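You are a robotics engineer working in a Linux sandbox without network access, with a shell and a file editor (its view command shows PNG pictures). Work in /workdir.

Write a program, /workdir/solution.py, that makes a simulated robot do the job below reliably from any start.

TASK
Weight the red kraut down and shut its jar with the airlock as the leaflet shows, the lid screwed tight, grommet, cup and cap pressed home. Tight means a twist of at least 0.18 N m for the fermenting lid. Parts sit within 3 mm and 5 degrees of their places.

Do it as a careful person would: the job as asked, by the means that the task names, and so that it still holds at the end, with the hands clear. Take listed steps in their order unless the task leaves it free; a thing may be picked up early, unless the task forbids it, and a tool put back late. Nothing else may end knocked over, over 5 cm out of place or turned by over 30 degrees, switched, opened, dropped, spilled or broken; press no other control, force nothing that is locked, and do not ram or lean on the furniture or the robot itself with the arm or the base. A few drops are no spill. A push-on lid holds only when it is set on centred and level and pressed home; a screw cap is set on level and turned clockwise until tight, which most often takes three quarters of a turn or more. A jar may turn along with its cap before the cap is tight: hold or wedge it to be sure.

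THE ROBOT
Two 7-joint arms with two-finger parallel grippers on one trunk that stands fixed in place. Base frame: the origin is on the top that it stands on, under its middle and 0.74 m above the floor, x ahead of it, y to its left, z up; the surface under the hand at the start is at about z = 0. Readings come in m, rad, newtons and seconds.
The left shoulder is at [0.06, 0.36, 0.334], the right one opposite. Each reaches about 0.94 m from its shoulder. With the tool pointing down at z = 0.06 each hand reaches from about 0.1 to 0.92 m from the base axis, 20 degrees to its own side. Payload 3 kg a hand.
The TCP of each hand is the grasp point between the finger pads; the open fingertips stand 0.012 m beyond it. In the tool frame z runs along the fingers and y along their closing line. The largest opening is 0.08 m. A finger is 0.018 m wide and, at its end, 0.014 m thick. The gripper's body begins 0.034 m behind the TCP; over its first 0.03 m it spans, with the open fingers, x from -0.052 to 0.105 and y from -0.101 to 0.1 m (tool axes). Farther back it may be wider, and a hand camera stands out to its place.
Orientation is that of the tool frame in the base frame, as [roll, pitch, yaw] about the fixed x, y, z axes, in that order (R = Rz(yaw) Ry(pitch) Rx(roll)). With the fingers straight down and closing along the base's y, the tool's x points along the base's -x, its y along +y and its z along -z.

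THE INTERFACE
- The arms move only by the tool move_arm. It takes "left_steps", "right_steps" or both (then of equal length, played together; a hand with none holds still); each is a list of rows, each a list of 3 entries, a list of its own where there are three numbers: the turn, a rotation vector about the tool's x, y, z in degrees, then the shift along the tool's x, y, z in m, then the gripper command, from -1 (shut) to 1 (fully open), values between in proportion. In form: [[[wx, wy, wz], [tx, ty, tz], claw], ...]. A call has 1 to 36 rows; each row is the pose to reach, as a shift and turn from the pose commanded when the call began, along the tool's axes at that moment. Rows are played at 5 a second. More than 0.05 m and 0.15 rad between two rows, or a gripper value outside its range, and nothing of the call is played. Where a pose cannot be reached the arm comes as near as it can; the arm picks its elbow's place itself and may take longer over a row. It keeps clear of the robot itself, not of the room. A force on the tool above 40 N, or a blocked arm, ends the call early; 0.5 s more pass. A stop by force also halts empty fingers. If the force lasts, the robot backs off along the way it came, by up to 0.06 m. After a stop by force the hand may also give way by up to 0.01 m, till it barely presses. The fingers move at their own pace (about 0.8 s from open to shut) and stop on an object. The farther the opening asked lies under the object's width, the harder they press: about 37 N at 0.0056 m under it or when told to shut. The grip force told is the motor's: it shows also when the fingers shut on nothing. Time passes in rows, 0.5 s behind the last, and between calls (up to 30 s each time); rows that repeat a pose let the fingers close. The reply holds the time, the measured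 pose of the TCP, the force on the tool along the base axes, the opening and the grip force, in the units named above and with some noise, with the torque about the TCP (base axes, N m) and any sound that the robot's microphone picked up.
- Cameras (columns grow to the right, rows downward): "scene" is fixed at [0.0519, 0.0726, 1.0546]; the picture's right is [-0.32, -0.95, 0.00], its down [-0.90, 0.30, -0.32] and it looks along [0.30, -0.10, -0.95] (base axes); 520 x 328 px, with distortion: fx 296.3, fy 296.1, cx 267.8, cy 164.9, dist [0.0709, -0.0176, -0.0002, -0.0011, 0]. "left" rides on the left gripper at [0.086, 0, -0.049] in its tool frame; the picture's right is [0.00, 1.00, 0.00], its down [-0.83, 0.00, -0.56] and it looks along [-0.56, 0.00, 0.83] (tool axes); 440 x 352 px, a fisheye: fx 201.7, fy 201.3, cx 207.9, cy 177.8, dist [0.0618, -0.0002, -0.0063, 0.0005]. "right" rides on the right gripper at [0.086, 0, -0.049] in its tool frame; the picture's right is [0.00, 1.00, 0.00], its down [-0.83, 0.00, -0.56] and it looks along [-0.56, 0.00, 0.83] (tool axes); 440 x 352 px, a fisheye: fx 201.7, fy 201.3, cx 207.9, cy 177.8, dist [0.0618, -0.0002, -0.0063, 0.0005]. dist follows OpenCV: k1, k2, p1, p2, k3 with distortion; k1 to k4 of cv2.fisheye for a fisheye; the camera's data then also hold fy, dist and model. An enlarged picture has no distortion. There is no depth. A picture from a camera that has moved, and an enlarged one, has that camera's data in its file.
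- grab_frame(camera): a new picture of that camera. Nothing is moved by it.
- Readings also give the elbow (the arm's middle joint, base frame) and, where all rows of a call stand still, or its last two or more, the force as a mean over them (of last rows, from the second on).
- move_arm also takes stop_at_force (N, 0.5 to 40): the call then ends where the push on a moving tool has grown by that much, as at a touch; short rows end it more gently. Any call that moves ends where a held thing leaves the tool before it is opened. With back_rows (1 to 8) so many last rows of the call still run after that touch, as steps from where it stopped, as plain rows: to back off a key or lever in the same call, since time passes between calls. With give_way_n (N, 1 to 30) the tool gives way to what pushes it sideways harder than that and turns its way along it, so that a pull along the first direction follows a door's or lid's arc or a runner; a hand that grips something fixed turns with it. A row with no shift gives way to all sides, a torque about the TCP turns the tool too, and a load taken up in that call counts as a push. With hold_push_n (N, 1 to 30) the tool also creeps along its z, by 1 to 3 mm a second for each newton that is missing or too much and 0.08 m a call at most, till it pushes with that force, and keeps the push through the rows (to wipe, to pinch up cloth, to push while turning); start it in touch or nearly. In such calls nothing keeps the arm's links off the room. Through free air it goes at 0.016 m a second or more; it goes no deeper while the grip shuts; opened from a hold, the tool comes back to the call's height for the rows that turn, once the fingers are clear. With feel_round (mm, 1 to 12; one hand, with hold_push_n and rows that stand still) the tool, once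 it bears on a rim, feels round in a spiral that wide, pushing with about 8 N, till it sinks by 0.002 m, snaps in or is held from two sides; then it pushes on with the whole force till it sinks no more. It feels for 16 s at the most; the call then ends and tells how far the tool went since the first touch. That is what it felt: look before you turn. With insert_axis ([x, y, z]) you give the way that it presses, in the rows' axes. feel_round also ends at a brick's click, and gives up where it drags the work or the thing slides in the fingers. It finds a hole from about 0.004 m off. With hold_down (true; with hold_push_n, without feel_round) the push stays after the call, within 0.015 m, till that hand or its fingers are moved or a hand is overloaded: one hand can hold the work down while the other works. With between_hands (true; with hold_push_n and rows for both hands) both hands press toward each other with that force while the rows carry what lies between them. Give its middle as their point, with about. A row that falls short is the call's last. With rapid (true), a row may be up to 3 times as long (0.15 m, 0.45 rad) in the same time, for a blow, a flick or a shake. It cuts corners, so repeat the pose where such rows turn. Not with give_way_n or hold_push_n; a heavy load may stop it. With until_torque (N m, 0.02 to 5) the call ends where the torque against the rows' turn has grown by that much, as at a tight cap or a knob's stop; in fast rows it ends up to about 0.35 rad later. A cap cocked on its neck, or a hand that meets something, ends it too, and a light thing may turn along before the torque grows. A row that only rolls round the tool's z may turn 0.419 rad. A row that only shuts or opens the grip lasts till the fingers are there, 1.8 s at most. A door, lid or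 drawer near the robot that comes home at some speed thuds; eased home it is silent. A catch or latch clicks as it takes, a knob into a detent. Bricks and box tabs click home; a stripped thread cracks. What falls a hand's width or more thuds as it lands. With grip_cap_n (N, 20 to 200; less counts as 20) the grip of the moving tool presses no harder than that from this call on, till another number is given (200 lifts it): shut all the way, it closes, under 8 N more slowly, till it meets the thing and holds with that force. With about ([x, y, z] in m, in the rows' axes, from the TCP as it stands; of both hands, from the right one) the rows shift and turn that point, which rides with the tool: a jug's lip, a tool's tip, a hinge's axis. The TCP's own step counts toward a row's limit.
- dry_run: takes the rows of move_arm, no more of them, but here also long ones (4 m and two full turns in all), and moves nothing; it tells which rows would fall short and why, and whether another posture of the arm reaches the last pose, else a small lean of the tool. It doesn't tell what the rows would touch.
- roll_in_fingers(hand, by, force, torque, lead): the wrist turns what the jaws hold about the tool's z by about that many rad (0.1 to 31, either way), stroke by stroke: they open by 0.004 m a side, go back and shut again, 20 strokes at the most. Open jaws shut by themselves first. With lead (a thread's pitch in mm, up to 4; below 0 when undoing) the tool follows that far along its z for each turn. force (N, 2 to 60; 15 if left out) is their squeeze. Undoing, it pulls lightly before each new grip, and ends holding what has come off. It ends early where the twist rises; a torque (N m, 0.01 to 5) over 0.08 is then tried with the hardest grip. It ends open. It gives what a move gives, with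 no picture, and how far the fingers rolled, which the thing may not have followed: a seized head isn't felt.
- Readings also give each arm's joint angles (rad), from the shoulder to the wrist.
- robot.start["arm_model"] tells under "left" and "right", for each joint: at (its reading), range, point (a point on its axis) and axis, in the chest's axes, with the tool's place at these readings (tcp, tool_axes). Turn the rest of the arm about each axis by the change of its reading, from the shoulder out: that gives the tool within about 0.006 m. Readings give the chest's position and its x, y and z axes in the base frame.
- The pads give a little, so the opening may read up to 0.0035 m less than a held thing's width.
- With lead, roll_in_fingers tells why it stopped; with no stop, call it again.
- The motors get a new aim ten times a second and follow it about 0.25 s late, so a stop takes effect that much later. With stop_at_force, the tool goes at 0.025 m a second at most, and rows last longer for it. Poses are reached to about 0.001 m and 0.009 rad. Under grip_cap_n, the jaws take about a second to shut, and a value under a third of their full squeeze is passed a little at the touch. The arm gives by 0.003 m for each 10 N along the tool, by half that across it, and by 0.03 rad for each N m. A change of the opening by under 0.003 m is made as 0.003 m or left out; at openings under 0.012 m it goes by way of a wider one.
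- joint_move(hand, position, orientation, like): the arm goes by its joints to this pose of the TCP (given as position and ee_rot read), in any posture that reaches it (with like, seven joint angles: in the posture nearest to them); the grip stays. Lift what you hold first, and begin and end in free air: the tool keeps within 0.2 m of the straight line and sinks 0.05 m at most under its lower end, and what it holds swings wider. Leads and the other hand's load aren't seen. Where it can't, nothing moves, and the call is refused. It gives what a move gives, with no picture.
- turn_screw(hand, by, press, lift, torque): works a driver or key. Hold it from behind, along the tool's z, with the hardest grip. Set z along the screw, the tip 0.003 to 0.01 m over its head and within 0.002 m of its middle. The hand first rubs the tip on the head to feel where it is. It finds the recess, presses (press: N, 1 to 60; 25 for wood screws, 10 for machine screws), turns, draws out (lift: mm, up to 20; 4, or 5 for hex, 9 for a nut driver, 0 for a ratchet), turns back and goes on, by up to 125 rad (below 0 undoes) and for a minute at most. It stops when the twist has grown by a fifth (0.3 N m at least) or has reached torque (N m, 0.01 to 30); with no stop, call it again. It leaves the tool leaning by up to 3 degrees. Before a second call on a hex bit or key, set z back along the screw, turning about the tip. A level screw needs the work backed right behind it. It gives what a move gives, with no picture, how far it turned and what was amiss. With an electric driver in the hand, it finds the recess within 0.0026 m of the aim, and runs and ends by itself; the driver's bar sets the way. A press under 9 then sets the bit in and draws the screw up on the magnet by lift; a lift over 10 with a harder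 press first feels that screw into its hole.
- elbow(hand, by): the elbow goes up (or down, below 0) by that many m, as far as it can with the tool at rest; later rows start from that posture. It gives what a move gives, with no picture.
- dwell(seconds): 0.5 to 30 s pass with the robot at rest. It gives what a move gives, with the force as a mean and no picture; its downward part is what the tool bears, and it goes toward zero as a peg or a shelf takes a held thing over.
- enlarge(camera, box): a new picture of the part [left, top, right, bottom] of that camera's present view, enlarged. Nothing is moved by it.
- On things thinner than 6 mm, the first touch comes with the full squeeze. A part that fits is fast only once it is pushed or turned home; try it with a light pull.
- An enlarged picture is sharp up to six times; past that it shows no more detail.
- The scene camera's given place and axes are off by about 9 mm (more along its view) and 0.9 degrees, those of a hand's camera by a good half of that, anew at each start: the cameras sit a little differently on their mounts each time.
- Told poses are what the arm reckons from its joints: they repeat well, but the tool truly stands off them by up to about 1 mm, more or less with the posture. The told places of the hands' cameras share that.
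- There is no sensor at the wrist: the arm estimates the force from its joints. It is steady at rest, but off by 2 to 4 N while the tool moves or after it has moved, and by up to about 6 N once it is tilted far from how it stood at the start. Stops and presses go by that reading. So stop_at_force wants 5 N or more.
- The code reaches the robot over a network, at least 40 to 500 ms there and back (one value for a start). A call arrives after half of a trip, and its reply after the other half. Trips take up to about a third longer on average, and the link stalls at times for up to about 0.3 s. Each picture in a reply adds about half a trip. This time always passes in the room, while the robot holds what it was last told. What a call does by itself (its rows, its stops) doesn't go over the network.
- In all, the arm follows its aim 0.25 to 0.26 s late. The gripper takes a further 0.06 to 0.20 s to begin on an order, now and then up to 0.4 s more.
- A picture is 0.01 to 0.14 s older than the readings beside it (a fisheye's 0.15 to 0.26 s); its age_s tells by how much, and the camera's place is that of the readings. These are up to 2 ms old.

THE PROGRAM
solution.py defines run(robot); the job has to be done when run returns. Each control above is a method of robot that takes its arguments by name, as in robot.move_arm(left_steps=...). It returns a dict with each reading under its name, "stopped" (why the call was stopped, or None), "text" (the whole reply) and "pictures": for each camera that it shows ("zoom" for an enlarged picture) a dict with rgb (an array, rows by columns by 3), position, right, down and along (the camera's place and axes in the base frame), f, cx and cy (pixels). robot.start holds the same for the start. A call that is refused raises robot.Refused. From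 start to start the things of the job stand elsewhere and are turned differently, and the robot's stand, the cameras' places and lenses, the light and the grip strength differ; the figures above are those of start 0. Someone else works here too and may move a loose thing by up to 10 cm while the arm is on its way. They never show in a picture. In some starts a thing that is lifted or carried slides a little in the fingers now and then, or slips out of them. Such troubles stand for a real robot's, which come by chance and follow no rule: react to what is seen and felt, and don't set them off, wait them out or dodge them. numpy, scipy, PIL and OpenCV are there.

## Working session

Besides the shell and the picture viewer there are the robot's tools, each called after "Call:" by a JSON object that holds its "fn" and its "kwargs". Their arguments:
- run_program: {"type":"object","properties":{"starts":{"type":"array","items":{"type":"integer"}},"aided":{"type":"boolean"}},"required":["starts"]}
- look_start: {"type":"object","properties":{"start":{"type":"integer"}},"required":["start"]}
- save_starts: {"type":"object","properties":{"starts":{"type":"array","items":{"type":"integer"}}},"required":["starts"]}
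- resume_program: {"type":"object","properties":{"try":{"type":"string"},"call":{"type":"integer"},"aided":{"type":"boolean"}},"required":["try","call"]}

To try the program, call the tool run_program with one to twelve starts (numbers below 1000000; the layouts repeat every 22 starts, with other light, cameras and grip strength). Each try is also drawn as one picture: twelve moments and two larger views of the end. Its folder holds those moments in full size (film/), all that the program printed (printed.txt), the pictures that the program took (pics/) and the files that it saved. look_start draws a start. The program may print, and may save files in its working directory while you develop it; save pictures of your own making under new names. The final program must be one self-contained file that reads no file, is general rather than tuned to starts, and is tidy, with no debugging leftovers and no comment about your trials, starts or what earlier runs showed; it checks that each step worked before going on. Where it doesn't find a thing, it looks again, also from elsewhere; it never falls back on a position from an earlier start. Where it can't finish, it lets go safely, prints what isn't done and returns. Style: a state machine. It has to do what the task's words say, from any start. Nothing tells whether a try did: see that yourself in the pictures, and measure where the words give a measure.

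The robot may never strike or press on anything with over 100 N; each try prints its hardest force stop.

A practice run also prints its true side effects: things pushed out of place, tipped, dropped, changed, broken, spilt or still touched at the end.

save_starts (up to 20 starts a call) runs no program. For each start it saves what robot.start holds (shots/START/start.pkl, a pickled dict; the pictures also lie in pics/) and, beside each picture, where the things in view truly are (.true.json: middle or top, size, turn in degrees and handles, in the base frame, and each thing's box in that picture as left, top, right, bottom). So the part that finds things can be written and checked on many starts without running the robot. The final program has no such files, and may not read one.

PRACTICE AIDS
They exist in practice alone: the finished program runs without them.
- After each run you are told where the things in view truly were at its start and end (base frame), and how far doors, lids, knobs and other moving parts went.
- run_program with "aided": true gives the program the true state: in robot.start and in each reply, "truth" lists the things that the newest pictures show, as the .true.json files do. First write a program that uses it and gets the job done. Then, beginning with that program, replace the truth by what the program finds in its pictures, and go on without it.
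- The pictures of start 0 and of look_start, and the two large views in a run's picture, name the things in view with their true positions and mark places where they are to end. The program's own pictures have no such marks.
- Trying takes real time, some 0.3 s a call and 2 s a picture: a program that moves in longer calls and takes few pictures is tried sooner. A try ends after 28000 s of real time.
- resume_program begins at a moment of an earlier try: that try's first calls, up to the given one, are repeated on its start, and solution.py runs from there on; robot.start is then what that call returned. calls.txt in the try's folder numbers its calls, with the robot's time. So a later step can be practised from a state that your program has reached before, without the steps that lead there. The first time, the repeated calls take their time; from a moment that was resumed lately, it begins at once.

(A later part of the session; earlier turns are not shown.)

```bash
cd /workdir && cat src/p6_steps.py
```

```text
# ---------------------------------------------------------------- the leaflet's steps

PAD_MIDDLE, PAD_HALF = 0.003, 0.008   # where a pad's middle is along the tool, and half its size
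LID_TOP, PITCH = 0.02, 0.004          # height of the lid round its knob, and its thread's pitch
TWIST = 0.27                          # N m at which the lid is taken as tight; the task asks for 0.18
HOME = 0.0026, 0.0024, 4              # how far aside, above and askew (degrees) a finished part may measure
SNAPPED = 0.004, 0.004, 7             # the same for one that was heard to snap home
PLAY = 0.007                          # how much wider than a part the fingers open


class Step:
    """One part of the leaflet: where it goes, how it is held and how it is made fast.

    Its foot belongs seat above its base's foot. Each of its grips is two heights that the pads come between,
    and its width there. The fingers close aside off its axis, with a force of squeeze or, if it is soft,
    squashing it by squash. It may be let go up to drop above its seat, and may rest up to proud above that,
    askew by so many degrees, until it is made fast. press tells at what height on it the fingertips press,
    and how far apart. The lengths are given in millimetres."""

    def __init__(self, shape, base, seat, grips, aside=0, squeeze=20, squash=0, drop=0, proud=3, askew=10, press=()):
        self.shape, self.base, self.squeeze, self.askew = shape, base, squeeze, askew
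        self.seat, self.aside, self.squash, self.drop, self.proud = MM * np.array([seat, aside, squash, drop, proud])
        self.grips, self.press = MM * np.array(grips), [MM * length for length in press]
        self.width = self.grips[0, 2]

    def holds(self):
        """Ways to hold the part: tool poses in its frame, with their leans, widths and costs."""
        for low, high, width in self.grips:
            lean, out, height, side = grid(np.arange(-176, 180, 8), [0, 0.003, 0.006],
                                           spaced(low - 0.003, high + 0.003, max((high - low) / 12, 0.0015)),
                                           [1, -1] if self.aside else [0]).T
            pad = np.c_[out * np.sign(lean), side * self.aside, height]
            tools = pose(pointing_down(0, lean), pad) @ shift(-UP * PAD_MIDDLE)
            line = carry(inverse(tools), np.outer(spaced(low, high, MM), UP))[..., ::2] - [0, PAD_MIDDLE]
            touch = (abs(line) < PAD_HALF).all(-1).sum(1) * MM
            costs = 3 * (1 - np.minimum(touch / min(high - low, 2 * PAD_HALF), 1)) + 100 * out
            costs += 15 * abs(height - (low + high) / 2)
            for i in np.flatnonzero((touch > 0.0055) & ((out == 0) | (abs(lean) > 20))):
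                yield tools[i], lean[i], width, costs[i]
        if self.shape.radius < OPEN / 2:
            radius, height = self.shape.profile.T
            end = min(radius[height == 0].max(), radius[height == self.shape.height].max())
            endways = pose(turn(X, np.pi / 2), UP * self.shape.height / 2)
            for out in np.arange(0, end + 0.003, 0.002):
                yield endways @ shift(-UP * (PAD_MIDDLE + out)), 180, self.shape.height, 3 + 200 * out

    def let_go_height(self, hold, stack):
        """How far above its seat a part so held can be let go, given points of the stack round the seat."""
        if abs(hold[2, 1]) < 0.2 and -28 < np.degrees(np.arctan2(hold[2, 0], -hold[2, 2])) < 95:
            for height in spaced(0, self.drop, 0.002):
                if min(gripper_gap(shift(UP * height) @ hold, self.width + play, stack) for play in (0, PLAY)) > 0.001:
                    return height
        return None

    def grasps(self, body, stack, things, ground):
        """Tool poses, widths and costs to take the part as it lies; dear ones serve only to set it aside."""
        holds, leans, widths, costs = map(np.array, zip(*self.holds()))
        tools = body.frame @ pose(turn(UP, np.radians(np.arange(0, 360, 10))))[:, None] @ holds
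        steep = tools[..., 2, 2] < -0.6
        for i in np.flatnonzero(steep.any(0)):
            height = self.let_go_height(holds[i], stack) if widths[i] == self.width else None
            if gripper_gap(holds[i], widths[i] + PLAY, self.shape.points) < 0.001:
                steep[:, i] = False
            elif height is None:
                costs[i] += 20 + abs((leans[i] + 169) % 360 - 180) / (2 if body.tilt > 135 else 60)
            else:
                costs[i] += abs(leans[i]) / 15 + 250 * height
        things = things[norm(things - body.middle) < 0.25]
        edges = {width: gripper_edges(width + PLAY) for width in set(widths)}
        found, blocked = {}, {}
        for i, spin in sorted(zip(*np.nonzero(steep.T)), key=lambda pair: costs[pair[0]]):
            tool, kind = tools[spin, i], (spin, leans[i], holds[i, 1, 3] > 0.03)
            if kind in found or any(norm(tool[:3, 3] - place) < depth for place, depth in blocked.get(kind, ())):
                continue
            gap = 0.02 if ground.gap(carry(tool, edges[widths[i]])) > 0.0018 else 0
            for back in (0, 0.02, 0.045):
                if gap > 0.001:
                    gap = min(gap, gripper_gap(tool @ shift(-UP * back), widths[i] + PLAY, things))
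            if gap > 0.001:
                found[kind] = tool, widths[i], costs[i] + 0.006 / gap
            else:
                blocked.setdefault(kind, []).append((tool[:3, 3], 0.001 - gap))
        if not found:
            raise Setback("there is no room to grip it")
        return map(np.array, zip(*found.values()))


STEPS = (
    Step(DISC, JAR, 88.5, [(3.4, 28, 12)], squeeze=35, askew=4),
    Step(WEIGHT, DISC, 3.4, [(12, 28, 34)], squeeze=40, askew=4),
    Step(SEAL, JAR, 114, [(0, 10.5, 7.9)], aside=43, drop=8, proud=9, press=(10.5, 80)),
    Step(LID, JAR, 109, [(20, 40, 48)], squeeze=35, proud=9, askew=4),
    Step(GROMMET, LID, 30, [(10, 20, 28), (0, 10, 15.4)], squash=3.5, drop=4, proud=5, press=(20, 12)),
    Step(CUP, GROMMET, 1.8, [(19, 58, 35)], drop=6, proud=6, press=(58.4, 20)),
    Step(BELL, LID, 62.8, [(0, 37.5, 19)], drop=14),
    Step(CAP, LID, 82.8, [(0, 24, 41.8)], proud=5, press=(24, 16)),
)
```

```bash
cd /workdir && cat src/p4_hand.py
```

```text
# ---------------------------------------------------------------- the hands

OPEN = 0.08                           # the largest opening
GIVE = 0.0003                         # how far the arm gives along the tool for each newton


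class Hand:
    """Moves one arm and takes its camera's pictures. Both hands share the readings and the list of sounds."""

    def __init__(self, robot, side, readings, sounds):
        self.robot, self.side, self.readings, self.sounds = robot, side, readings, sounds
        self.arm = Arm(side, robot.start)
        self.outward = 1 if side == "left" else -1
        self.aim, self.asked_opening = self.tool, OPEN       # the pose and the opening last commanded
        self.load = None              # what the hand holds, as a body in the tool's axes
        self.parking = self.posture   # the posture in which it waits while the other hand works
        picture = robot.start["pictures"].get(side) or self.call("grab_frame", camera=side)["pictures"][side]
        self.lens = Lens(picture)
        self.mount = inverse(self.tool) @ told_camera(picture)
        self.gain = 1.0
        self.calibrated = False

    def call(self, control, **arguments):
        try:
            reply = getattr(self.robot, control)(**arguments)
        except self.robot.Refused as refusal:
            raise NoWay(f"{control} was refused: {refusal}") from None
        self.readings.update(reply)
        self.sounds += [sound for sound in str(reply.get("heard")).split(", ") if sound in ("snap", "pop")]
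        if self.load and "left the tool" in (reply.get("stopped") or ""):
            self.aim = self.tool
            raise Setback("it slipped out of the fingers")
        return reply

    def reading(self, name):
        return np.array(self.readings[f"{self.side}_{name}"], float)

    @property
    def tool(self):
        return pose(Rotation.from_euler("xyz", self.reading("ee_rot")).as_matrix(), self.reading("position"))

    @property
    def posture(self):
        return self.reading("joint angles")

    @property
    def opening(self):
        return float(self.reading("width"))

    @property
    def roll_room(self):
        """How far (rad) the wrist can still roll clockwise, and how far back."""
        return (self.arm.high[6] - self.posture[6], self.posture[6] - self.arm.low[6])[::self.arm.sense]

    def extra_balls(self):
        """Balls that cover the fingers and the load."""
        balls = [[0, side * (self.opening / 2 + out), z, radius]
                 for side in (1, -1) for out, z, radius in ((0.007, 0.002, 0.014), (0.014, -0.02, 0.018))]
        if self.load:
            points = self.load.points()
            cells = np.unique(np.floor((points - points.min(0)) / 0.03), axis=0, return_inverse=True)[1].ravel()
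            for cell in range(cells.max() + 1):
                centre = points[cells == cell].mean(0)
                balls.append([*centre, norm(points[cells == cell] - centre).max()])
        return np.array(balls)

    def rows(self, spin, offset, count, hold=0):
        """Rows that make a turn (degrees) and a shift in even steps, and then stand still."""
        claw = float(np.clip(2 * self.asked_opening / OPEN - 1, -1, 1))
        return [[(spin * part).tolist(), (offset * part).tolist(), claw]
                for part in np.minimum(np.arange(1, count + hold + 1) / count, 1)]

    def rows_to(self, goal, step, hold=0):
        """Rows along the straight line from the commanded pose to the goal."""
        change = inverse(self.aim) @ goal
        spin, offset = Rotation.from_matrix(change[:3, :3]).as_rotvec(degrees=True), change[:3, 3]
        count = max(min(norm(offset) / step, 36 - hold), norm(offset) / 0.048, norm(spin) / 7, 1)
        return self.rows(spin, offset, int(np.ceil(count)), hold)

    def play(self, rows, goal, **options):
        """Plays rows that end at the goal, and notes where that leaves the commanded pose."""
        reply = self.call("move_arm", **{f"{self.side}_steps": rows}, **options)
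        way, miss = unit(goal[:3, 3] - self.aim[:3, 3]), self.tool[:3, 3] - goal[:3, 3]
        if "on the row's line" in reply["text"] and "until_torque" not in options:
            self.aim = shift(way * (miss @ way)) @ goal
        elif reply["stopped"] or "hold_push_n" in options or "out of reach" in reply["text"]:
            self.aim = self.tool
        else:
            self.aim = goal
        return reply

    def line(self, goal, step=0.025, hold=0, **options):
        return self.play(self.rows_to(goal, step, hold), goal, **options)

    def roll(self, degrees, step, pitch=0.0, hold=0, **options):
        """Turns the tool about its own z, following a thread of the given pitch."""
        spin, offset = UP * degrees, UP * pitch * degrees / 360
        rows = self.rows(spin, offset, int(abs(degrees) // step) + 1, hold)
        return self.play(rows, self.aim @ pose(turn(UP, np.radians(degrees)), offset), **options)

    def glide(self, goal, step=0.025, within=None):
        """A straight move through free air; if need be it is made good until the tool is within so much."""
        aim = goal
        for _ in range(3):
            reply = self.line(aim, step, **({"stop_at_force": 10} if step < 0.01 else {}))
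            if reply["stopped"]:
                raise Setback(f"the {self.side} hand was stopped: {reply['stopped']}")
            if within:
                self.rest()
            miss = goal[:3, 3] - self.tool[:3, 3]
            if norm(miss) > 0.004:
                raise NoWay(f"the {self.side} hand falls short")
            if not within or norm(miss[:2]) < within:
                return
            aim = shift(0.7 * miss) @ aim

    def rise(self, height):
        self.line(shift(UP * height) @ self.aim, 0.015)

    def bear(self, force):
        """Leans on what the hand touches with about that force, by the arm's own give."""
        for share in (0.8, 0.6):
            self.rest()
            excess = np.clip(self.reading("force")[2] - force, -20, 20)
            if abs(excess) > 3:
                self.rise(share * excess * GIVE)

    def can_reach(self, goal):
        reply = self.call("dry_run", **{f"{self.side}_steps": self.rows_to(goal, 0.025)})
        return not reply.get(f"{self.side} hand would fall short")

    def set_opening(self, opening, **options):
        self.asked_opening = min(opening, OPEN)
        self.line(self.aim, hold=2, **options)

    def hop(self, start, goal):
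        """A straight move of the joints, in pieces over which the tool stays near its chord."""
        tools = self.arm.tools(np.linspace(start, goal, 9))
        path = tools[:, :3, 3]
        if (norm(path - np.linspace(path[0], path[-1], 9)).max() > 0.08 or abs(goal - start).max() > 1.8
                or path[:, 2].min() < path[[0, -1], 2].min() - 0.02):
            self.hop(start, (start + goal) / 2)
            self.hop((start + goal) / 2, goal)
            return
        reply = self.call("joint_move", hand=self.side, position=path[-1].tolist(), like=goal.tolist(),
                          orientation=Rotation.from_matrix(tools[-1, :3, :3]).as_euler("xyz").tolist())
        self.aim = self.tool if reply["stopped"] else tools[-1]
        if reply["stopped"]:
            raise Setback(f"the {self.side} arm was stopped: {reply['stopped']}")

    def rest(self, seconds=0.5):
        self.call("dwell", seconds=seconds)

    def picture(self, points=None):
        """The camera's whole picture, or an enlargement of the part that shows the points."""
        if points is None:
            return self.call("grab_frame", camera=self.side)["pictures"][self.side]
        pixels = self.lens.pixels(carry(inverse(self.tool @ self.mount), points))
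        middle = (pixels.min(0) + pixels.max(0)) / 2
        half = np.clip(np.ptp(pixels, axis=0).max() / 2 + 8, 37, 150)
        middle = np.clip(middle, half, self.lens.size - half)
        box = [int(edge) for edge in (*(middle - half), *(middle + half))]
        return self.call("enlarge", camera=self.side, box=box)["pictures"]["zoom"]

    def view(self, body=None, squeezed=1.0):
        """A view of everything, or a close one of a body.

        For a load that is squeezed to a share of its width, space is stretched to make it round again."""
        points = body and body.middle + 1.3 * body.shape.reach * np.vstack([np.eye(3), -np.eye(3)])
        carried = [self.held()] if self.load and not (body and body.shape is self.load.shape) else []
        scales = np.array([1, squeezed, 1])
        mount = pose(scales[:, None] * self.mount[:3, :3], self.mount[:3, 3] / scales)
        return View(self.picture(points), self.tool, mount, self.opening / squeezed, self.gain, carried)

    def held(self):
        """Where the load is in the room."""
        return self.load.moved(self.tool)

    def calibrate_camera(self):
        """Finds how the camera really sits on the tool, and its colour cast. Needs the table in view."""
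        shots = []
        for opening in (0.012, 0.04, OPEN):
            self.set_opening(opening)
            self.rest()
            shots.append((self.picture(carry(self.tool, finger_edges(max(opening, 0.04))[0])), self.opening))
        mount, share = calibrate(shots, self.mount)
        if share > 0.5:
            self.mount, self.calibrated = mount, True
        self.gain = self.gain * self.view().balance()


class Rig:
    """Both hands, and what is known of the things round them."""

    def __init__(self, robot):
        self.readings = dict(robot.start)
        self.sounds = []              # since the last push fit was done: snaps of going home, pops of coming loose
        self.hands = [Hand(robot, side, self.readings, self.sounds) for side in SIDES]
        self.bodies = {}              # shape: where it was last seen, unless it is held
        self.fixtures = grid(spaced(0.45, 0.7, 0.025), spaced(-0.5, 0.45, 0.025), spaced(0.03, 0.28, 0.05))
        self.busy = self.hands[0]     # the hand that works; the other one is parked
        self.setbacks = 0             # in the present step; the more, the more the choice of postures varies
        self.rng = np.random.default_rng(0)

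    @property
    def snapped(self):
        return self.sounds.count("snap") > self.sounds.count("pop")

    def other(self, hand):
        return self.hands[hand is self.hands[0]]

    def points(self, *but):
        return np.vstack([self.fixtures] + [body.points() for shape, body in self.bodies.items() if shape not in but])

    def space(self, hand):
        """Where a hand may go while the other one is parked."""
        other = self.other(hand)
        centres, radii = other.arm.balls(other.parking[None], other.extra_balls())
        return Space(hand.arm, hand.extra_balls(), self.points(), (centres[0], radii))

    def travel(self, hand, posture):
        """Takes the arm to a posture, round everything that is known."""
        for _ in range(3):
            if abs(hand.posture - posture).max() < 0.02:
                return
            path = self.space(hand).route(hand.posture, posture, self.rng)
            if path is None:
                continue
            for stop in path[1:]:
                hand.hop(hand.posture, stop)
                if abs(hand.posture - stop).max() > 0.3:
                    break
            if norm(hand.tool[:3, 3] - hand.arm.tools(posture[None])[0, :3, 3]) < 0.01:
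                return
        raise NoWay(f"no free way for the {hand.side} arm")

    def ranked(self, hand, tools, costs=0.0, space=None, gripper=True, each=3):
        """Clear postures for the tool poses, the best first: (cost, pose index, posture)."""
        index, q = hand.arm.postures(tools, 120)
        cost = (costs + self.setbacks * self.rng.random(len(tools)))[index]
        cost = cost + hand.arm.strain(q) + 0.25 * norm((q - hand.posture) * JOINT_WEIGHT)
        order = np.argsort(cost)
        space, taken = space or self.space(hand), np.zeros(len(tools), int)
        for chunk in np.array_split(order, len(order) // 300 + 1):
            chunk = chunk[taken[index[chunk]] < each]
            for i in chunk[space.gap(q[chunk], gripper) > 0.008] if len(chunk) else ():
                taken[index[i]] += 1
                if taken[index[i]] <= each:
                    yield cost[i], index[i], q[i]

    def go(self, hand, tools, costs=0.0):
        """Takes the hand to the best of the tool poses that it can get to; tells which."""
        trouble = NoWay(f"the {hand.side} hand cannot get there")
        for _, index, posture in itertools.islice(self.ranked(hand, tools, costs, each=1), 5):
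            try:
                self.travel(hand, posture)
                return index
            except NoWay as no_way:
                trouble = no_way
        raise trouble

    def approaches(self, hand, tools, starts, costs):
        """Ways to reach tool poses along straight lines from their starts, or from above these.

        Yields (cost, pose index, posture to begin in), the best first."""
        space = self.space(hand)
        for cost, index, posture in itertools.islice(self.ranked(hand, tools, costs, space, False, 2), 150):
            for rise in (0, 0.04, 0.08, 0.12):
                posture = hand.arm.nearest(shift(UP * rise) @ starts[index], posture)
                if posture is None or space.gap(posture[None], False) < 0.005:
                    break
                if space.gap(posture[None]) > 0.005:
                    yield cost, index, posture
                    break

    def approach(self, hands, tools, starts, costs=0.0):
        """Takes the hand that suits best to the start for one of the tool poses; tells which pose."""
        ways = [(*way, hand) for hand in hands
                for way in itertools.islice(self.approaches(hand, tools, starts, costs), 4)]
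        trouble = NoWay("no hand can get there")
        for _, index, posture, hand in sorted(ways, key=lambda way: way[0]):
            try:
                self.take_turn(hand)
                self.travel(hand, posture)
                if hand.can_reach(tools[index]):
                    if norm(hand.aim - starts[index]).max() > 0.002:
                        hand.glide(starts[index])
                    return index
            except NoWay as no_way:
                trouble = no_way
        raise trouble

    def take_turn(self, hand):
        """Makes a hand the one that works, and gets the other out of its way."""
        if hand is not self.busy:
            self.park(self.busy)
            self.busy = hand

    def park(self, hand):
        places = grid([0.3, 0.36], hand.outward * np.array([0.45, 0.5]), [0.38])
        if norm(places - hand.tool[:3, 3]).min() > 0.03:
            self.go(hand, pose(pointing_down(spaced(-60, 60, 30), 15)[:, None], places).reshape(-1, 4, 4))
        hand.parking = hand.posture
```

```bash
cd /workdir && cat src/p5_lookout.py src/p0_head.py; cat src/devlog.py
```

```text
# ---------------------------------------------------------------- looking

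class Lookout:
    """Looks for things and measures them, and keeps the rig's knowledge of the table up to date."""

    SURVEY = ((0.33, 0.3), (0.26, 0.1), (0.36, 0.42))       # x and outward y of each hand
    MOVED = 0.13                                            # how far off a moved thing is looked for
    TABLE = (0, BOARD)                                      # levels of the table and of the boards

    def __init__(self, rig):
        self.rig, self.bodies = rig, rig.bodies
        self.leaflet = self.ground = None
        self.stack = [JAR]                                  # the jar and the parts that are home on it
        self.measured = set()                               # shapes whose pose is more than a sighting

    @property
    def guide(self):
        """The part of the stack whose edges show best where it stands."""
        return LID if LID in self.stack else JAR

    def hiding(self, place, *but, within=0.15):
        """What may hide a place from a camera."""
        return [self.leaflet] + [
            body for shape, body in self.bodies.items() if shape not in but
            and (shape in self.stack or shape in self.measured) and norm(body.foot[:2] - place[:2]) < within]

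    def loose(self):
        held = [hand.load.shape for hand in self.rig.hands if hand.load]
        return [shape for shape in (*PARTS, STAND) if shape not in self.stack + held]

    def stack_points(self):
        return np.vstack([self.bodies[shape].points() for shape in self.stack])

    def on_jar(self, body):
        return norm((body.middle - self.bodies[JAR].foot)[:2]) < 1.5 * JAR.radius and body.middle[2] > 0.07

    def survey(self):
        """Looks over the whole table with both hands, from other places each time; returns the views."""
        rig, views = self.rig, []
        for hand in sorted(rig.hands, key=lambda hand: hand is not rig.busy):
            rig.take_turn(hand)
            for x, y in self.SURVEY:
                jitter = rig.rng.uniform(-1, 1, 3) * [0.05, 0.04, 0.012] * bool(self.ground)
                yaws = np.array([0, 15, -15, 35, -35])
                places = [x, hand.outward * y, 0.33] + jitter + np.outer([0, 0.04], UP)[:, None]
                tools = pose(pointing_down(yaws, 22), places).reshape(-1, 4, 4)
                rig.go(hand, tools, np.r_[abs(yaws) / 15, abs(yaws) / 15 + 3])
                if not hand.calibrated and not hand.load:
                    hand.calibrate_camera()
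                views.append(hand.view())
        self.leaflet = Leaflet.find(views) or self.leaflet
        if not self.leaflet or not all(hand.calibrated for hand in rig.hands):
            raise Setback("the leaflet or the fingers are not made out")
        self.find_stack(views, (0.3, 0), 0.3)
        self.ground = Ground(views, [self.leaflet, self.bodies[JAR]])
        rig.fixtures = np.vstack([self.leaflet.points(), self.ground.points()])
        for shape in self.loose():
            old = self.bodies.get(shape)
            for place in self.sight(shape, views)[:1]:
                if not old or (norm(old.middle - place) > 0.03 and not self.on_jar(old)):
                    self.suppose(Body(shape, [*place[:2], BOARD]))
        return views

    def suppose(self, body):
        """Notes where a thing probably is."""
        self.bodies[body.shape] = body
        self.measured.discard(body.shape)

    def know(self, body):
        """Notes where a thing has been measured."""
        self.bodies[body.shape] = body
        self.measured.add(body.shape)

    def sight(self, shape, views, centre=(0.38, 0), span=(0.32, 0.65), level=0.025):
        """Places on a level where the views suggest the shape."""
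        return sightings(shape, views, centre, span, level, self.hiding(np.zeros(3), shape, within=np.inf))

    def find_stack(self, views, centre, span):
        """Finds the jar by the topmost broad things in it or on it, and moves the stack there."""
        jar, known = self.bodies.get(JAR, Body(JAR, np.zeros(3))), JAR in self.bodies
        broad = [self.bodies[shape] for shape in PARTS if shape in self.bodies and shape.radius > 0.03]
        marks = [jar, *(body for body in broad if body.shape in self.stack)][-1:]
        marks += [body for body in broad if body.shape not in self.stack and self.on_jar(body)]
        others, offsets = [self.leaflet], []
        for mark in marks:
            places = sightings(mark.shape, views, centre, span, 0.11 if mark is jar else mark.middle[2], others)
            if any(norm(place[:2] - mark.foot[:2]) < 0.012 for place in places[:1]):
                return
            guide = mark if mark.shape is LID else jar
            fits = [slide(guide.moved(shift((place - mark.foot) * [1, 1, 0])), views, 0.03, others)
                    for place in places[:2]]
            fits += filter(None, [known and measure(guide, views, STANDING, others)])
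            offsets += [(merit(body, views, others), body.foot - guide.foot) for body in fits]
        score, offset = max(offsets, key=lambda entry: entry[0], default=(-np.inf, None))
        if score < (0 if known else -9):
            raise Setback("the jar is not found")
        self.bodies[JAR] = jar
        self.move_stack(offset)

    def move_stack(self, offset):
        """Shifts the jar over the table, with all that is on it."""
        for shape in [shape for shape, body in self.bodies.items() if shape in self.stack or self.on_jar(body)]:
            self.bodies[shape] = self.bodies[shape].moved(shift(offset * [1, 1, 0]))

    def look_at(self, body, distance, leans, earlier=(), hands=None):
        """Aims a camera at a body, from another side than the earlier views; returns the hand."""
        rig = self.rig
        yaw, lean = grid(np.arange(0, 360, 15), leans).T
        others = self.hiding(body.middle, body.shape, within=0.25)
        marks = body.points()[::len(body.shape.points) // 24]
        ways = []
        for hand in hands or rig.hands:
            tools = pose(pointing_down(yaw, lean), body.middle) @ shift(-carry(hand.mount, UP[None] * distance)[0])
            eyes = (tools @ hand.mount)[:, :3, 3]
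            bearing = unit((eyes - body.middle) * [1, 1, 0])
            costs = 0.05 * abs(lean - leans[0]) + 8 * np.array(
                [Sight(hand.lens, tool, hand.mount, OPEN).covered(marks, others).mean() for tool in tools])
            for view in earlier:
                costs += 3 * np.maximum(bearing @ unit(view.eye - body.middle), 0)
            if earlier:
                costs += 3 * norm(body.axis[:2]) * (1 - abs(bearing @ body.axis))
            ways += [(*way, hand) for way in itertools.islice(rig.ranked(hand, tools, costs, each=1), 4)]
        trouble = NoWay(f"no camera can be aimed at the {body.shape.name}")
        for _, _, posture, hand in sorted(ways, key=lambda way: way[0] + 2 * (way[3] is not rig.busy)):
            try:
                rig.take_turn(hand)
                rig.travel(hand, posture)
                hand.rest()
                return hand
            except NoWay as no_way:
                trouble = no_way
        raise trouble

    def find(self, seat):
        """Measures the part for a seat: where it was last seen, or else wherever a new survey suggests it."""
        shape, last = seat.shape, self.bodies.get(seat.shape)
        if last and self.on_jar(last):
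            if self.inspect(last, seat):
                return
            last = Body(shape, [*last.foot[:2], BOARD])
        with contextlib.suppress(NoWay):
            if last and self.inspect(last):
                return
        self.bodies.pop(shape, None)
        known = self.bodies[JAR].foot
        for place in self.sight(shape, self.survey()):
            with contextlib.suppress(NoWay):
                if self.inspect(Body(shape, [*place[:2], BOARD])):
                    return
        seat = seat.moved(shift(self.bodies[JAR].foot - known))
        self.suppose(seat)
        if not self.inspect(seat, seat):
            del self.bodies[shape]
            raise Setback("it is not found")

    def inspect(self, body, seat=None):
        """Looks closely for a part on the table or, given its seat, on the jar; tells whether it is there."""
        shape = body.shape
        self.measured.discard(shape)
        wide = [self.look_at(body, 0.24, (25, 10, 40)).view()]
        if seat:
            self.find_stack(wide, body.middle, self.MOVED)
            levels = min(seat.foot[2], JAR.height), self.stack_points()[:, 2].max()
            places = self.sight(shape, wide, self.bodies[JAR].foot, JAR.radius, levels[1] + 0.005)
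        else:
            levels, places = self.TABLE, self.sight(shape, wide, body.middle, self.MOVED)
        for place in places[:2]:
            body = identify(shape, wide, place, self.hiding(place, shape), levels)[0]
            if overlap(body, wide, self.hiding(place, shape)) > 0.3:
                break
        else:
            return False
        self.bodies[shape], close = body, []
        while len(close) < 4:
            hand = self.look_at(body, 0.17, (0, -10, 15, 30), close or wide)
            close.append(hand.view(body))
            if len(wide) < 2:
                wide.append(hand.view())
            others = self.hiding(body.middle, shape)
            body, margin = identify(shape, close + wide[:1], body.middle, others, levels)
            if not confirmed(body, close[-1:], others):
                if len(close) > 1:
                    return False
            elif margin > 0.02:
                break
        self.know(body)
        self.update_neighbours(body, wide)
        return True

    def update_neighbours(self, part, views):
        for shape in self.loose():
            old = self.bodies.get(shape)
            if shape is part.shape or not old or norm(old.middle - part.middle) > 0.2:
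                continue
            others = self.hiding(old.middle, shape)
            if shape in self.measured and overlap(old, views, others) > 0.5:
                continue
            for place in self.sight(shape, views, old.middle, self.MOVED)[:1]:
                body = identify(shape, views, place, self.hiding(place, shape), self.TABLE)[0]
                if overlap(body, views, self.hiding(place, shape)) > 0.35:
                    self.know(body)

    def measure_load(self, squeezed):
        """Measures how the load sits in the fingers, where it may have slid or swung; tells whether it is made out."""
        hand = self.rig.busy
        views, axes = [hand.view(hand.held(), squeezed)], hand.tool[:3, :3]
        prior = stiffness([0.002, 0.0005, 0.003], [1, 4, 1], axes)
        fits = []
        for angle in np.radians([0, 12, -12, 25, -25, 40, -40]):
            guess = hand.load.moved(hand.tool @ pose(turn(Y, angle)))
            body = measure(guess, views, prior, (), 0.012, (axes[:, 0], axes[:, 2]))
            if body:
                swung = degrees_between(body.axis, hand.held().axis)
                fits.append((np.divide(*evidence(body, views)) - 0.003 * swung, body))
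                if fits[0][0] > 0.65:
                    break
        if fits:
            hand.load = max(fits, key=lambda entry: entry[0])[1].moved(inverse(hand.tool))
        return bool(fits)

    def measure_base(self, shape, views):
        """Fits a part of the stack to the views, and moves the whole stack with it; tells whether it is there."""
        old = self.bodies[shape]
        body = measure(old, views, STANDING, self.hiding(old.foot, shape), 0.012)
        if body:
            self.move_stack(body.foot - old.foot)
        return bool(body)

    def measure_set(self, shape):
        """Measures a part that has been set on the jar, and the stack under it, from two sides."""
        body, views, stack_views = self.bodies[shape], [], []
        for leans in ((25, 35, 15), (-5, 5, 15)):
            hand = self.look_at(body, 0.17, leans, views, [self.rig.busy])
            views.append(hand.view(body))
            stack_views.append(hand.view(self.bodies[self.guide]))
        body = measure(body, views, stiffness(0.004, 4), self.hiding(body.foot, shape), 0.01)
        if not body:
            raise Setback("it is not where it was set")
        self.know(body)
        self.measure_base(self.guide, stack_views)
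        self.know(body)
"""Weights the red kraut down and shuts its jar with the airlock, in the leaflet's order.

Every part is a body of revolution. The hand cameras, calibrated against the fingers, find the
parts by colour and measure them by fitting their outlines. A state machine (class Job) takes each
part through find, pick, set, fasten and check. Lengths are in metres, except in the tables
marked as millimetres.
"""
import contextlib
import itertools

import cv2
import numpy as np
from scipy.sparse.csgraph import dijkstra
from scipy.spatial import cKDTree
from scipy.spatial.transform import Rotation

MM = 0.001
X, Y, UP = np.eye(3)
SIDES = ("left", "right")


class Setback(Exception):
    """A step did not work out; the state machine decides what comes next."""


class NoWay(Setback):
    """An arm cannot get somewhere by one way; another way may do."""


# ---------------------------------------------------------------- geometry

def norm(v):
    return np.linalg.norm(v, axis=-1)


def unit(v):
    v = np.asarray(v, float)
    return v / np.maximum(norm(v), 1e-12)[..., None]


def dot(a, b):
    return (a * b).sum(-1)


def degrees_between(a, b):
    return np.degrees(np.arccos(np.clip(dot(a, b), -1, 1)))


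def turn(axis, angle):
    """Rotation matrices about a unit axis, for an angle or an array of angles (rad)."""
    k = np.cross(np.eye(3), axis)
    angle = np.asarray(angle, float)[..., None, None]
    return np.eye(3) + np.sin(angle) * k + (1 - np.cos(angle)) * (k @ k)


def swing(a, b):
    """The shortest rotation that takes unit vector a to unit vector b."""
    normal = np.cross(a, b)
    axis = unit(normal) if norm(normal) > 1e-9 else across(a)[0]
    return turn(axis, np.arctan2(norm(normal), a @ b))


def across(axis):
    """Two unit vectors that make a right-handed frame with the axis."""
    first = unit(np.cross(Y if abs(axis[1]) < 0.9 else X, axis))
    return first, np.cross(axis, first)


def pose(rotation=np.eye(3), position=(0, 0, 0)):
    """Homogeneous transforms; stacks of rotations and positions broadcast."""
    rotation, position = np.asarray(rotation), np.asarray(position)
    out = np.zeros(np.broadcast_shapes(rotation.shape[:-2], position.shape[:-1]) + (4, 4))
    out[..., :3, :3], out[..., :3, 3], out[..., 3, 3] = rotation, position, 1
    return out


def shift(offset):
    return pose(position=offset)


def inverse(t):
    back = np.swapaxes(t[..., :3, :3], -1, -2)
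    return pose(back, -(back @ t[..., :3, 3:])[..., 0])


def carry(t, points):
    """Points (n, 3) moved by a transform, or by each of a stack of transforms."""
    return points @ np.swapaxes(t[..., :3, :3], -1, -2) + t[..., None, :3, 3]


def grid(*ranges):
    return np.stack(np.meshgrid(*ranges, indexing="ij"), -1).reshape(-1, len(ranges))


def spaced(low, high, step):
    return np.linspace(low, high, int(np.ceil(abs(high - low) / step - 1e-9)) + 1)


def pointing_down(yaw, lean=0.0):
    """Tool axes (degrees): fingers down, the camera side raised by lean and facing along yaw."""
    return turn(UP, np.radians(yaw)) @ turn(Y, np.radians(np.add(lean, 180)))




import pickle, time, traceback, sys, types, glob
RESUME = []
np.set_printoptions(precision=1, suppress=True, linewidth=200)
LOG = open('log.txt', 'w'); STORE = []; TRUTH = {}; HOPS = []; FITS = []; PLANS = []; T0 = time.process_time()
def log(*a):
    print(*a, file=LOG, flush=True)
NAMES = {'kraut jar': JAR, 'packing disc': DISC, 'pickling weight': WEIGHT, 'jar seal': SEAL, 'fermenting lid': LID,
         'rubber grommet': GROMMET, 'airlock cup': CUP, 'airlock bell': BELL, 'airlock cap': CAP}
NAME = {v: k for k, v in NAMES.items()}
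_call = Hand.call
NCALL = [0]
def call(self, control, **k):
    NCALL[0] += 1
    short = ' '.join((f'{len(v)}r {np.round(v[-1][0], 1)} {np.array(v[-1][1]) * 1e3} c{(v[-1][2] + 1) * 40:.0f}' if a.endswith('_steps') else f'{a}={np.round(v, 3).tolist()}') for a, v in k.items() if a not in ('like', 'orientation', 'hand', 'camera'))
    q0 = self.posture
    try:
        r = _call(self, control, **k)
        if 'like' in k: HOPS.append((self.side, q0, np.array(k['like']), self.posture))
    except Setback as e:
        if 'like' in k: HOPS.append((self.side, q0, np.array(k['like']), None))
        log(f'  #{NCALL[0]} {self.side} {control} {short} REFUSED {e} {q0.round(2).tolist()} {np.round(k.get("like", 0), 2).tolist()}'); raise
    for th in r.get('truth', []): TRUTH[th['name']] = th
    extra = [l for l in r['text'].split('\n') if not l.startswith(('stops so far', 'left_', 'right_', 'clock', 'chest', 'left joints allow', 'right joints allow'))]
    if control in ('move_arm', 'joint_move', 'roll_in_fingers'):
        dq = f" dq {abs(self.posture - k['like']).max():.2f} q{self.posture}" if 'like' in k else ''
        log(f"  #{NCALL[0]} t{r['clock']:.0f} {self.side[0]} {control[:4]} {short} -> {self.reading('position') * 1e3} F{self.reading('force')} Tz{self.reading('torque')[2]:.2f} w{self.opening * 1e3:.1f} g{self.reading('gripper_force'):.0f}{dq} {' | '.join(extra)[:600]}")
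    elif control == 'dry_run' and r.get(f'{self.side} hand would fall short'):
        log(f"  #{NCALL[0]} dry {short} {r['text'][:400]}")
    elif control == 'dwell' and any(extra): log(f"  #{NCALL[0]} dwell {' | '.join(extra)[:300]}")
    return r
Hand.call = call
_View = View.__init__
def view_init(self, picture, *a):
    _View(self, picture, *a); self.args = (picture, *a)
View.__init__ = view_init
_view = Hand.view
STATE = ['']
def view(self, *a):
    v = _view(self, *a); picture = dict(v.args[0]); picture['rgb'] = cv2.imencode('.png', picture['rgb'])[1]
    STORE.append((STATE[0], self.side, (picture, *v.args[1:5], [plain(b) for b in v.carried]), NCALL[0], dict(TRUTH))); v.number = len(STORE) - 1
    return v
Hand.view = view
def plain(b): return b and ((b.shape.name, b.foot, b.axis) if isinstance(b, Body) else ('leaflet', b.frame))
def report(kind, start, body, views, others, more=''):
    FITS.append((kind, STATE[0], [v.number for v in views], plain(start), plain(body), [plain(o) for o in others]))
    b = body or start; th = TRUTH.get(NAME.get(b.shape)); f, t = evidence(b, views, others)
    log(f"   F{len(FITS) - 1} {kind} {b.shape.name} v{[v.number for v in views]} {'' if body else 'FAILED '}foot {b.foot * 1e3} tilt {b.tilt:.1f} moved {(b.foot - start.foot) * 1e3} {degrees_between(b.axis, start.axis):.1f}deg q{f / t:.2f} o{overlap(b, views, others):.2f}",
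        f"err {(b.middle - th['centre']) * 1e3} tilt {th.get('tilt', 0)}" if th and 'centre' in th else '', more)
_measure, _identify = measure, identify
def measure(body, views, prior, others=(), *a, **k):
    r = _measure(body, views, prior, others, *a, **k); report('measure', body, r, views, others); return r
def identify(shape, views, place, others=(), *a, **k):
    r = _identify(shape, views, place, others, *a, **k); report('identify', Body.around(shape, place, UP), r[0], views, others, f'margin {r[1] * 1e3:.0f}'); return r
import gzip, io
SHAPES = {s.name: s for s in (JAR, STAND, *PARTS)}
def blank(name):
    return globals()[name].__new__(globals()[name])
def save(job, name):
    class P(pickle.Pickler):
        def reducer_override(self, o):
            if type(o).__name__ in ('Job', 'Rig', 'Hand', 'Arm', 'Lookout', 'Body', 'Lens', 'Leaflet', 'Ground', 'View'): return blank, (type(o).__name__,), o.__dict__
            return NotImplemented
        def persistent_id(self, o):
            if o is job.rig.hands[0].robot: return 'robot'
            if o is blank: return 'blank'
            if isinstance(o, Shape): return 'shape:' + o.name
            if isinstance(o, Step): return 'step:' + o.shape.name
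            if job.lookout.ground and o is job.lookout.ground.cells: return 'cells'
    job.rig.readings.pop('pictures', None)
    with gzip.open(f'state_{NCALL[0]}.gz', 'wb', 3) as f: P(f).dump((job, name, NCALL[0], TRUTH))
def restore(robot, path):
    class U(pickle.Unpickler):
        def persistent_load(self, i):
            if i == 'robot': return robot
            if i == 'blank': return blank
            if i == 'cells': return grid(np.arange(230), np.arange(500)) * Ground.CELL + Ground.CORNER
            return SHAPES[i[6:]] if i.startswith('shape:') else next(s for s in STEPS if s.shape.name == i[5:])
    job, name, NCALL[0], truth = U(gzip.open(path)).load(); TRUTH.update(truth); job.__dict__.setdefault('checks', 0); job.rig.__dict__.setdefault('setbacks', 0)
    for h in job.rig.hands: h.sounds = job.rig.__dict__.setdefault('sounds', [])
    return job, name
def wrap(name):
    old = getattr(Job, name)
    def new(self, *a):
        STATE[0] = f"{name} {self.step.shape.name if self.steps else ''}"
        log(f"== {STATE[0]} cpu{time.process_time() - T0:.0f} {a[0] if a else ''}")
        if name in ('find', 'pick', 'set_on', 'press', 'screw', 'check'): save(self, name)
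        if name == 'find': log('   truth', ' '.join(f"{NAMES[n].name}:{np.array(t['centre']) * 1e3}t{t.get('tilt')}y{t.get('yaw')}" for n, t in TRUTH.items() if NAMES.get(n) in self.lookout.stack))
        if name == 'pick': PLANS.append(dict(step=self.step.shape.name, bodies=[plain(b) for b in self.bodies.values()], stack=[s.name for s in self.lookout.stack]))
        return old(self, *a)
    setattr(Job, name, new)
for name in ('prepare', 'find', 'pick', 'examine', 'set_on', 'set_aside', 'fasten', 'press', 'screw', 'check', 'recover', 'note', 'give_up', 'finish'):
    if hasattr(Job, name): wrap(name)
_let_go, _sits, _felt = Job.let_go, Job.sits, Job.felt_above_seat
def where(self): return f"above seat {self.above_seat() * 1e3:.1f} off jar {(self.part.foot - self.bodies[JAR].foot)[:2] * 1e3} tilt {self.part.tilt:.1f}"
def let_go(self):
    log(f"   LETGO {where(self)} lean {degrees_between(self.hand.tool[:3, 2], -UP):.0f}"); _let_go(self)
def sits(self, *a):
    r = _sits(self, *a)
    if self.lookout.on_jar(self.part): log(f"   SITS {self.step.shape.name} {r} {where(self)}")
    return r
def felt(self, h):
    r = _felt(self, h); log(f"   FELT {r * 1e3:.1f}"); return r
Job.let_go, Job.sits, Job.felt_above_seat = let_go, sits, felt
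def run(robot):
    try:
        if robot.start['clock'] > 1:
            path = next(p for p in RESUME if abs(restore(robot, p)[0].rig.readings['clock'] - robot.start['clock']) < 3)
            job, name = restore(robot, path)
            probe(job) if 'probe' in globals() else job.run(getattr(job, name))
        else:
            job = Job(robot); job.run(job.prepare)
    except Exception:
        log(traceback.format_exc()); print(traceback.format_exc()[-600:])
    log(f'cpu{time.process_time() - T0:.0f}'); print(f'calls {NCALL[0]} cpu {time.process_time() - T0:.0f}')
    pickle.dump(dict(store=STORE, hops=HOPS, truth=TRUTH, fits=FITS, plans=PLANS), open('log.pkl', 'wb'))
```

```bash
cd /workdir && python3 build.py devlog && python3 -c "import solution" && cp -r src src_bak_030 && awk 'length>120{print FILENAME": "FNR": "length}' core.py; cat build.py; cat lg; cat sq
```

```text
2024 lines
import sys,glob
# build.py [dev tail files...] [state files (*.gz)...] : solution.py = src/p*.py (+ tails)
src=''.join(open(f).read().strip('\n')+'\n\n\n' for f in sorted(glob.glob('/workdir/src/p[0-9]*.py'))).rstrip('\n')+'\n'
open('/workdir/core.py','w').write(src)
for f in sys.argv[1:]:
    if not f.endswith('.gz'): src+='\n\n'+open('/workdir/src/'+f+'.py').read()
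src=src.replace('RESUME = []','RESUME = '+repr(['/workdir/'+f for f in sys.argv[1:] if f.endswith('.gz')]))
compile(src,'solution.py','exec'); open('/workdir/solution.py','w').write(src); print(src.count('\n'),'lines')
#!/bin/bash
# lg run from-pattern [n lines] [width]: compact log
f=runs/$1/log.txt
awk -v p="$2" 'f||$0~p{f=1;print}' $f | head -${3:-60} | sed -e 's/stopped in row \([0-9]*\) ([a-z]* hand): the force on the tool changed by as much as was asked.*/TOUCH r\1/' -e 's/ dq [0-9.]* q\[.*\]//' -e 's/position=\[[^]]*\] //' -e 's/\[-*0\. *-*0\. *-*0\. *\] //' -e 's/  */ /g' | cut -c1-${4:-200}
#!/bin/bash
# sq: squeeze a log on stdin
sed -e 's/stopped in row \([0-9]*\) ([a-z]* hand): the force on the tool changed by as much as was asked.*/TOUCH r\1/' -e 's/stopped in row \([0-9]*\) ([a-z]* hand): the torque grew.*/TORQUE r\1/' -e 's/(the readings are.*//' -e 's/; the commanded pose is now.*//' -e 's/ dq [0-9.]* q\[[^]]*\]//' -e 's/position=\[[^]]*\] //' -e 's/\[ *-*0\. *-*0\. *-*0\. *\] //g' -e 's/until_torque=0.27 //' -e 's/  */ /g' | grep -v "^ truth" | cut -c1-${1:-170}
```

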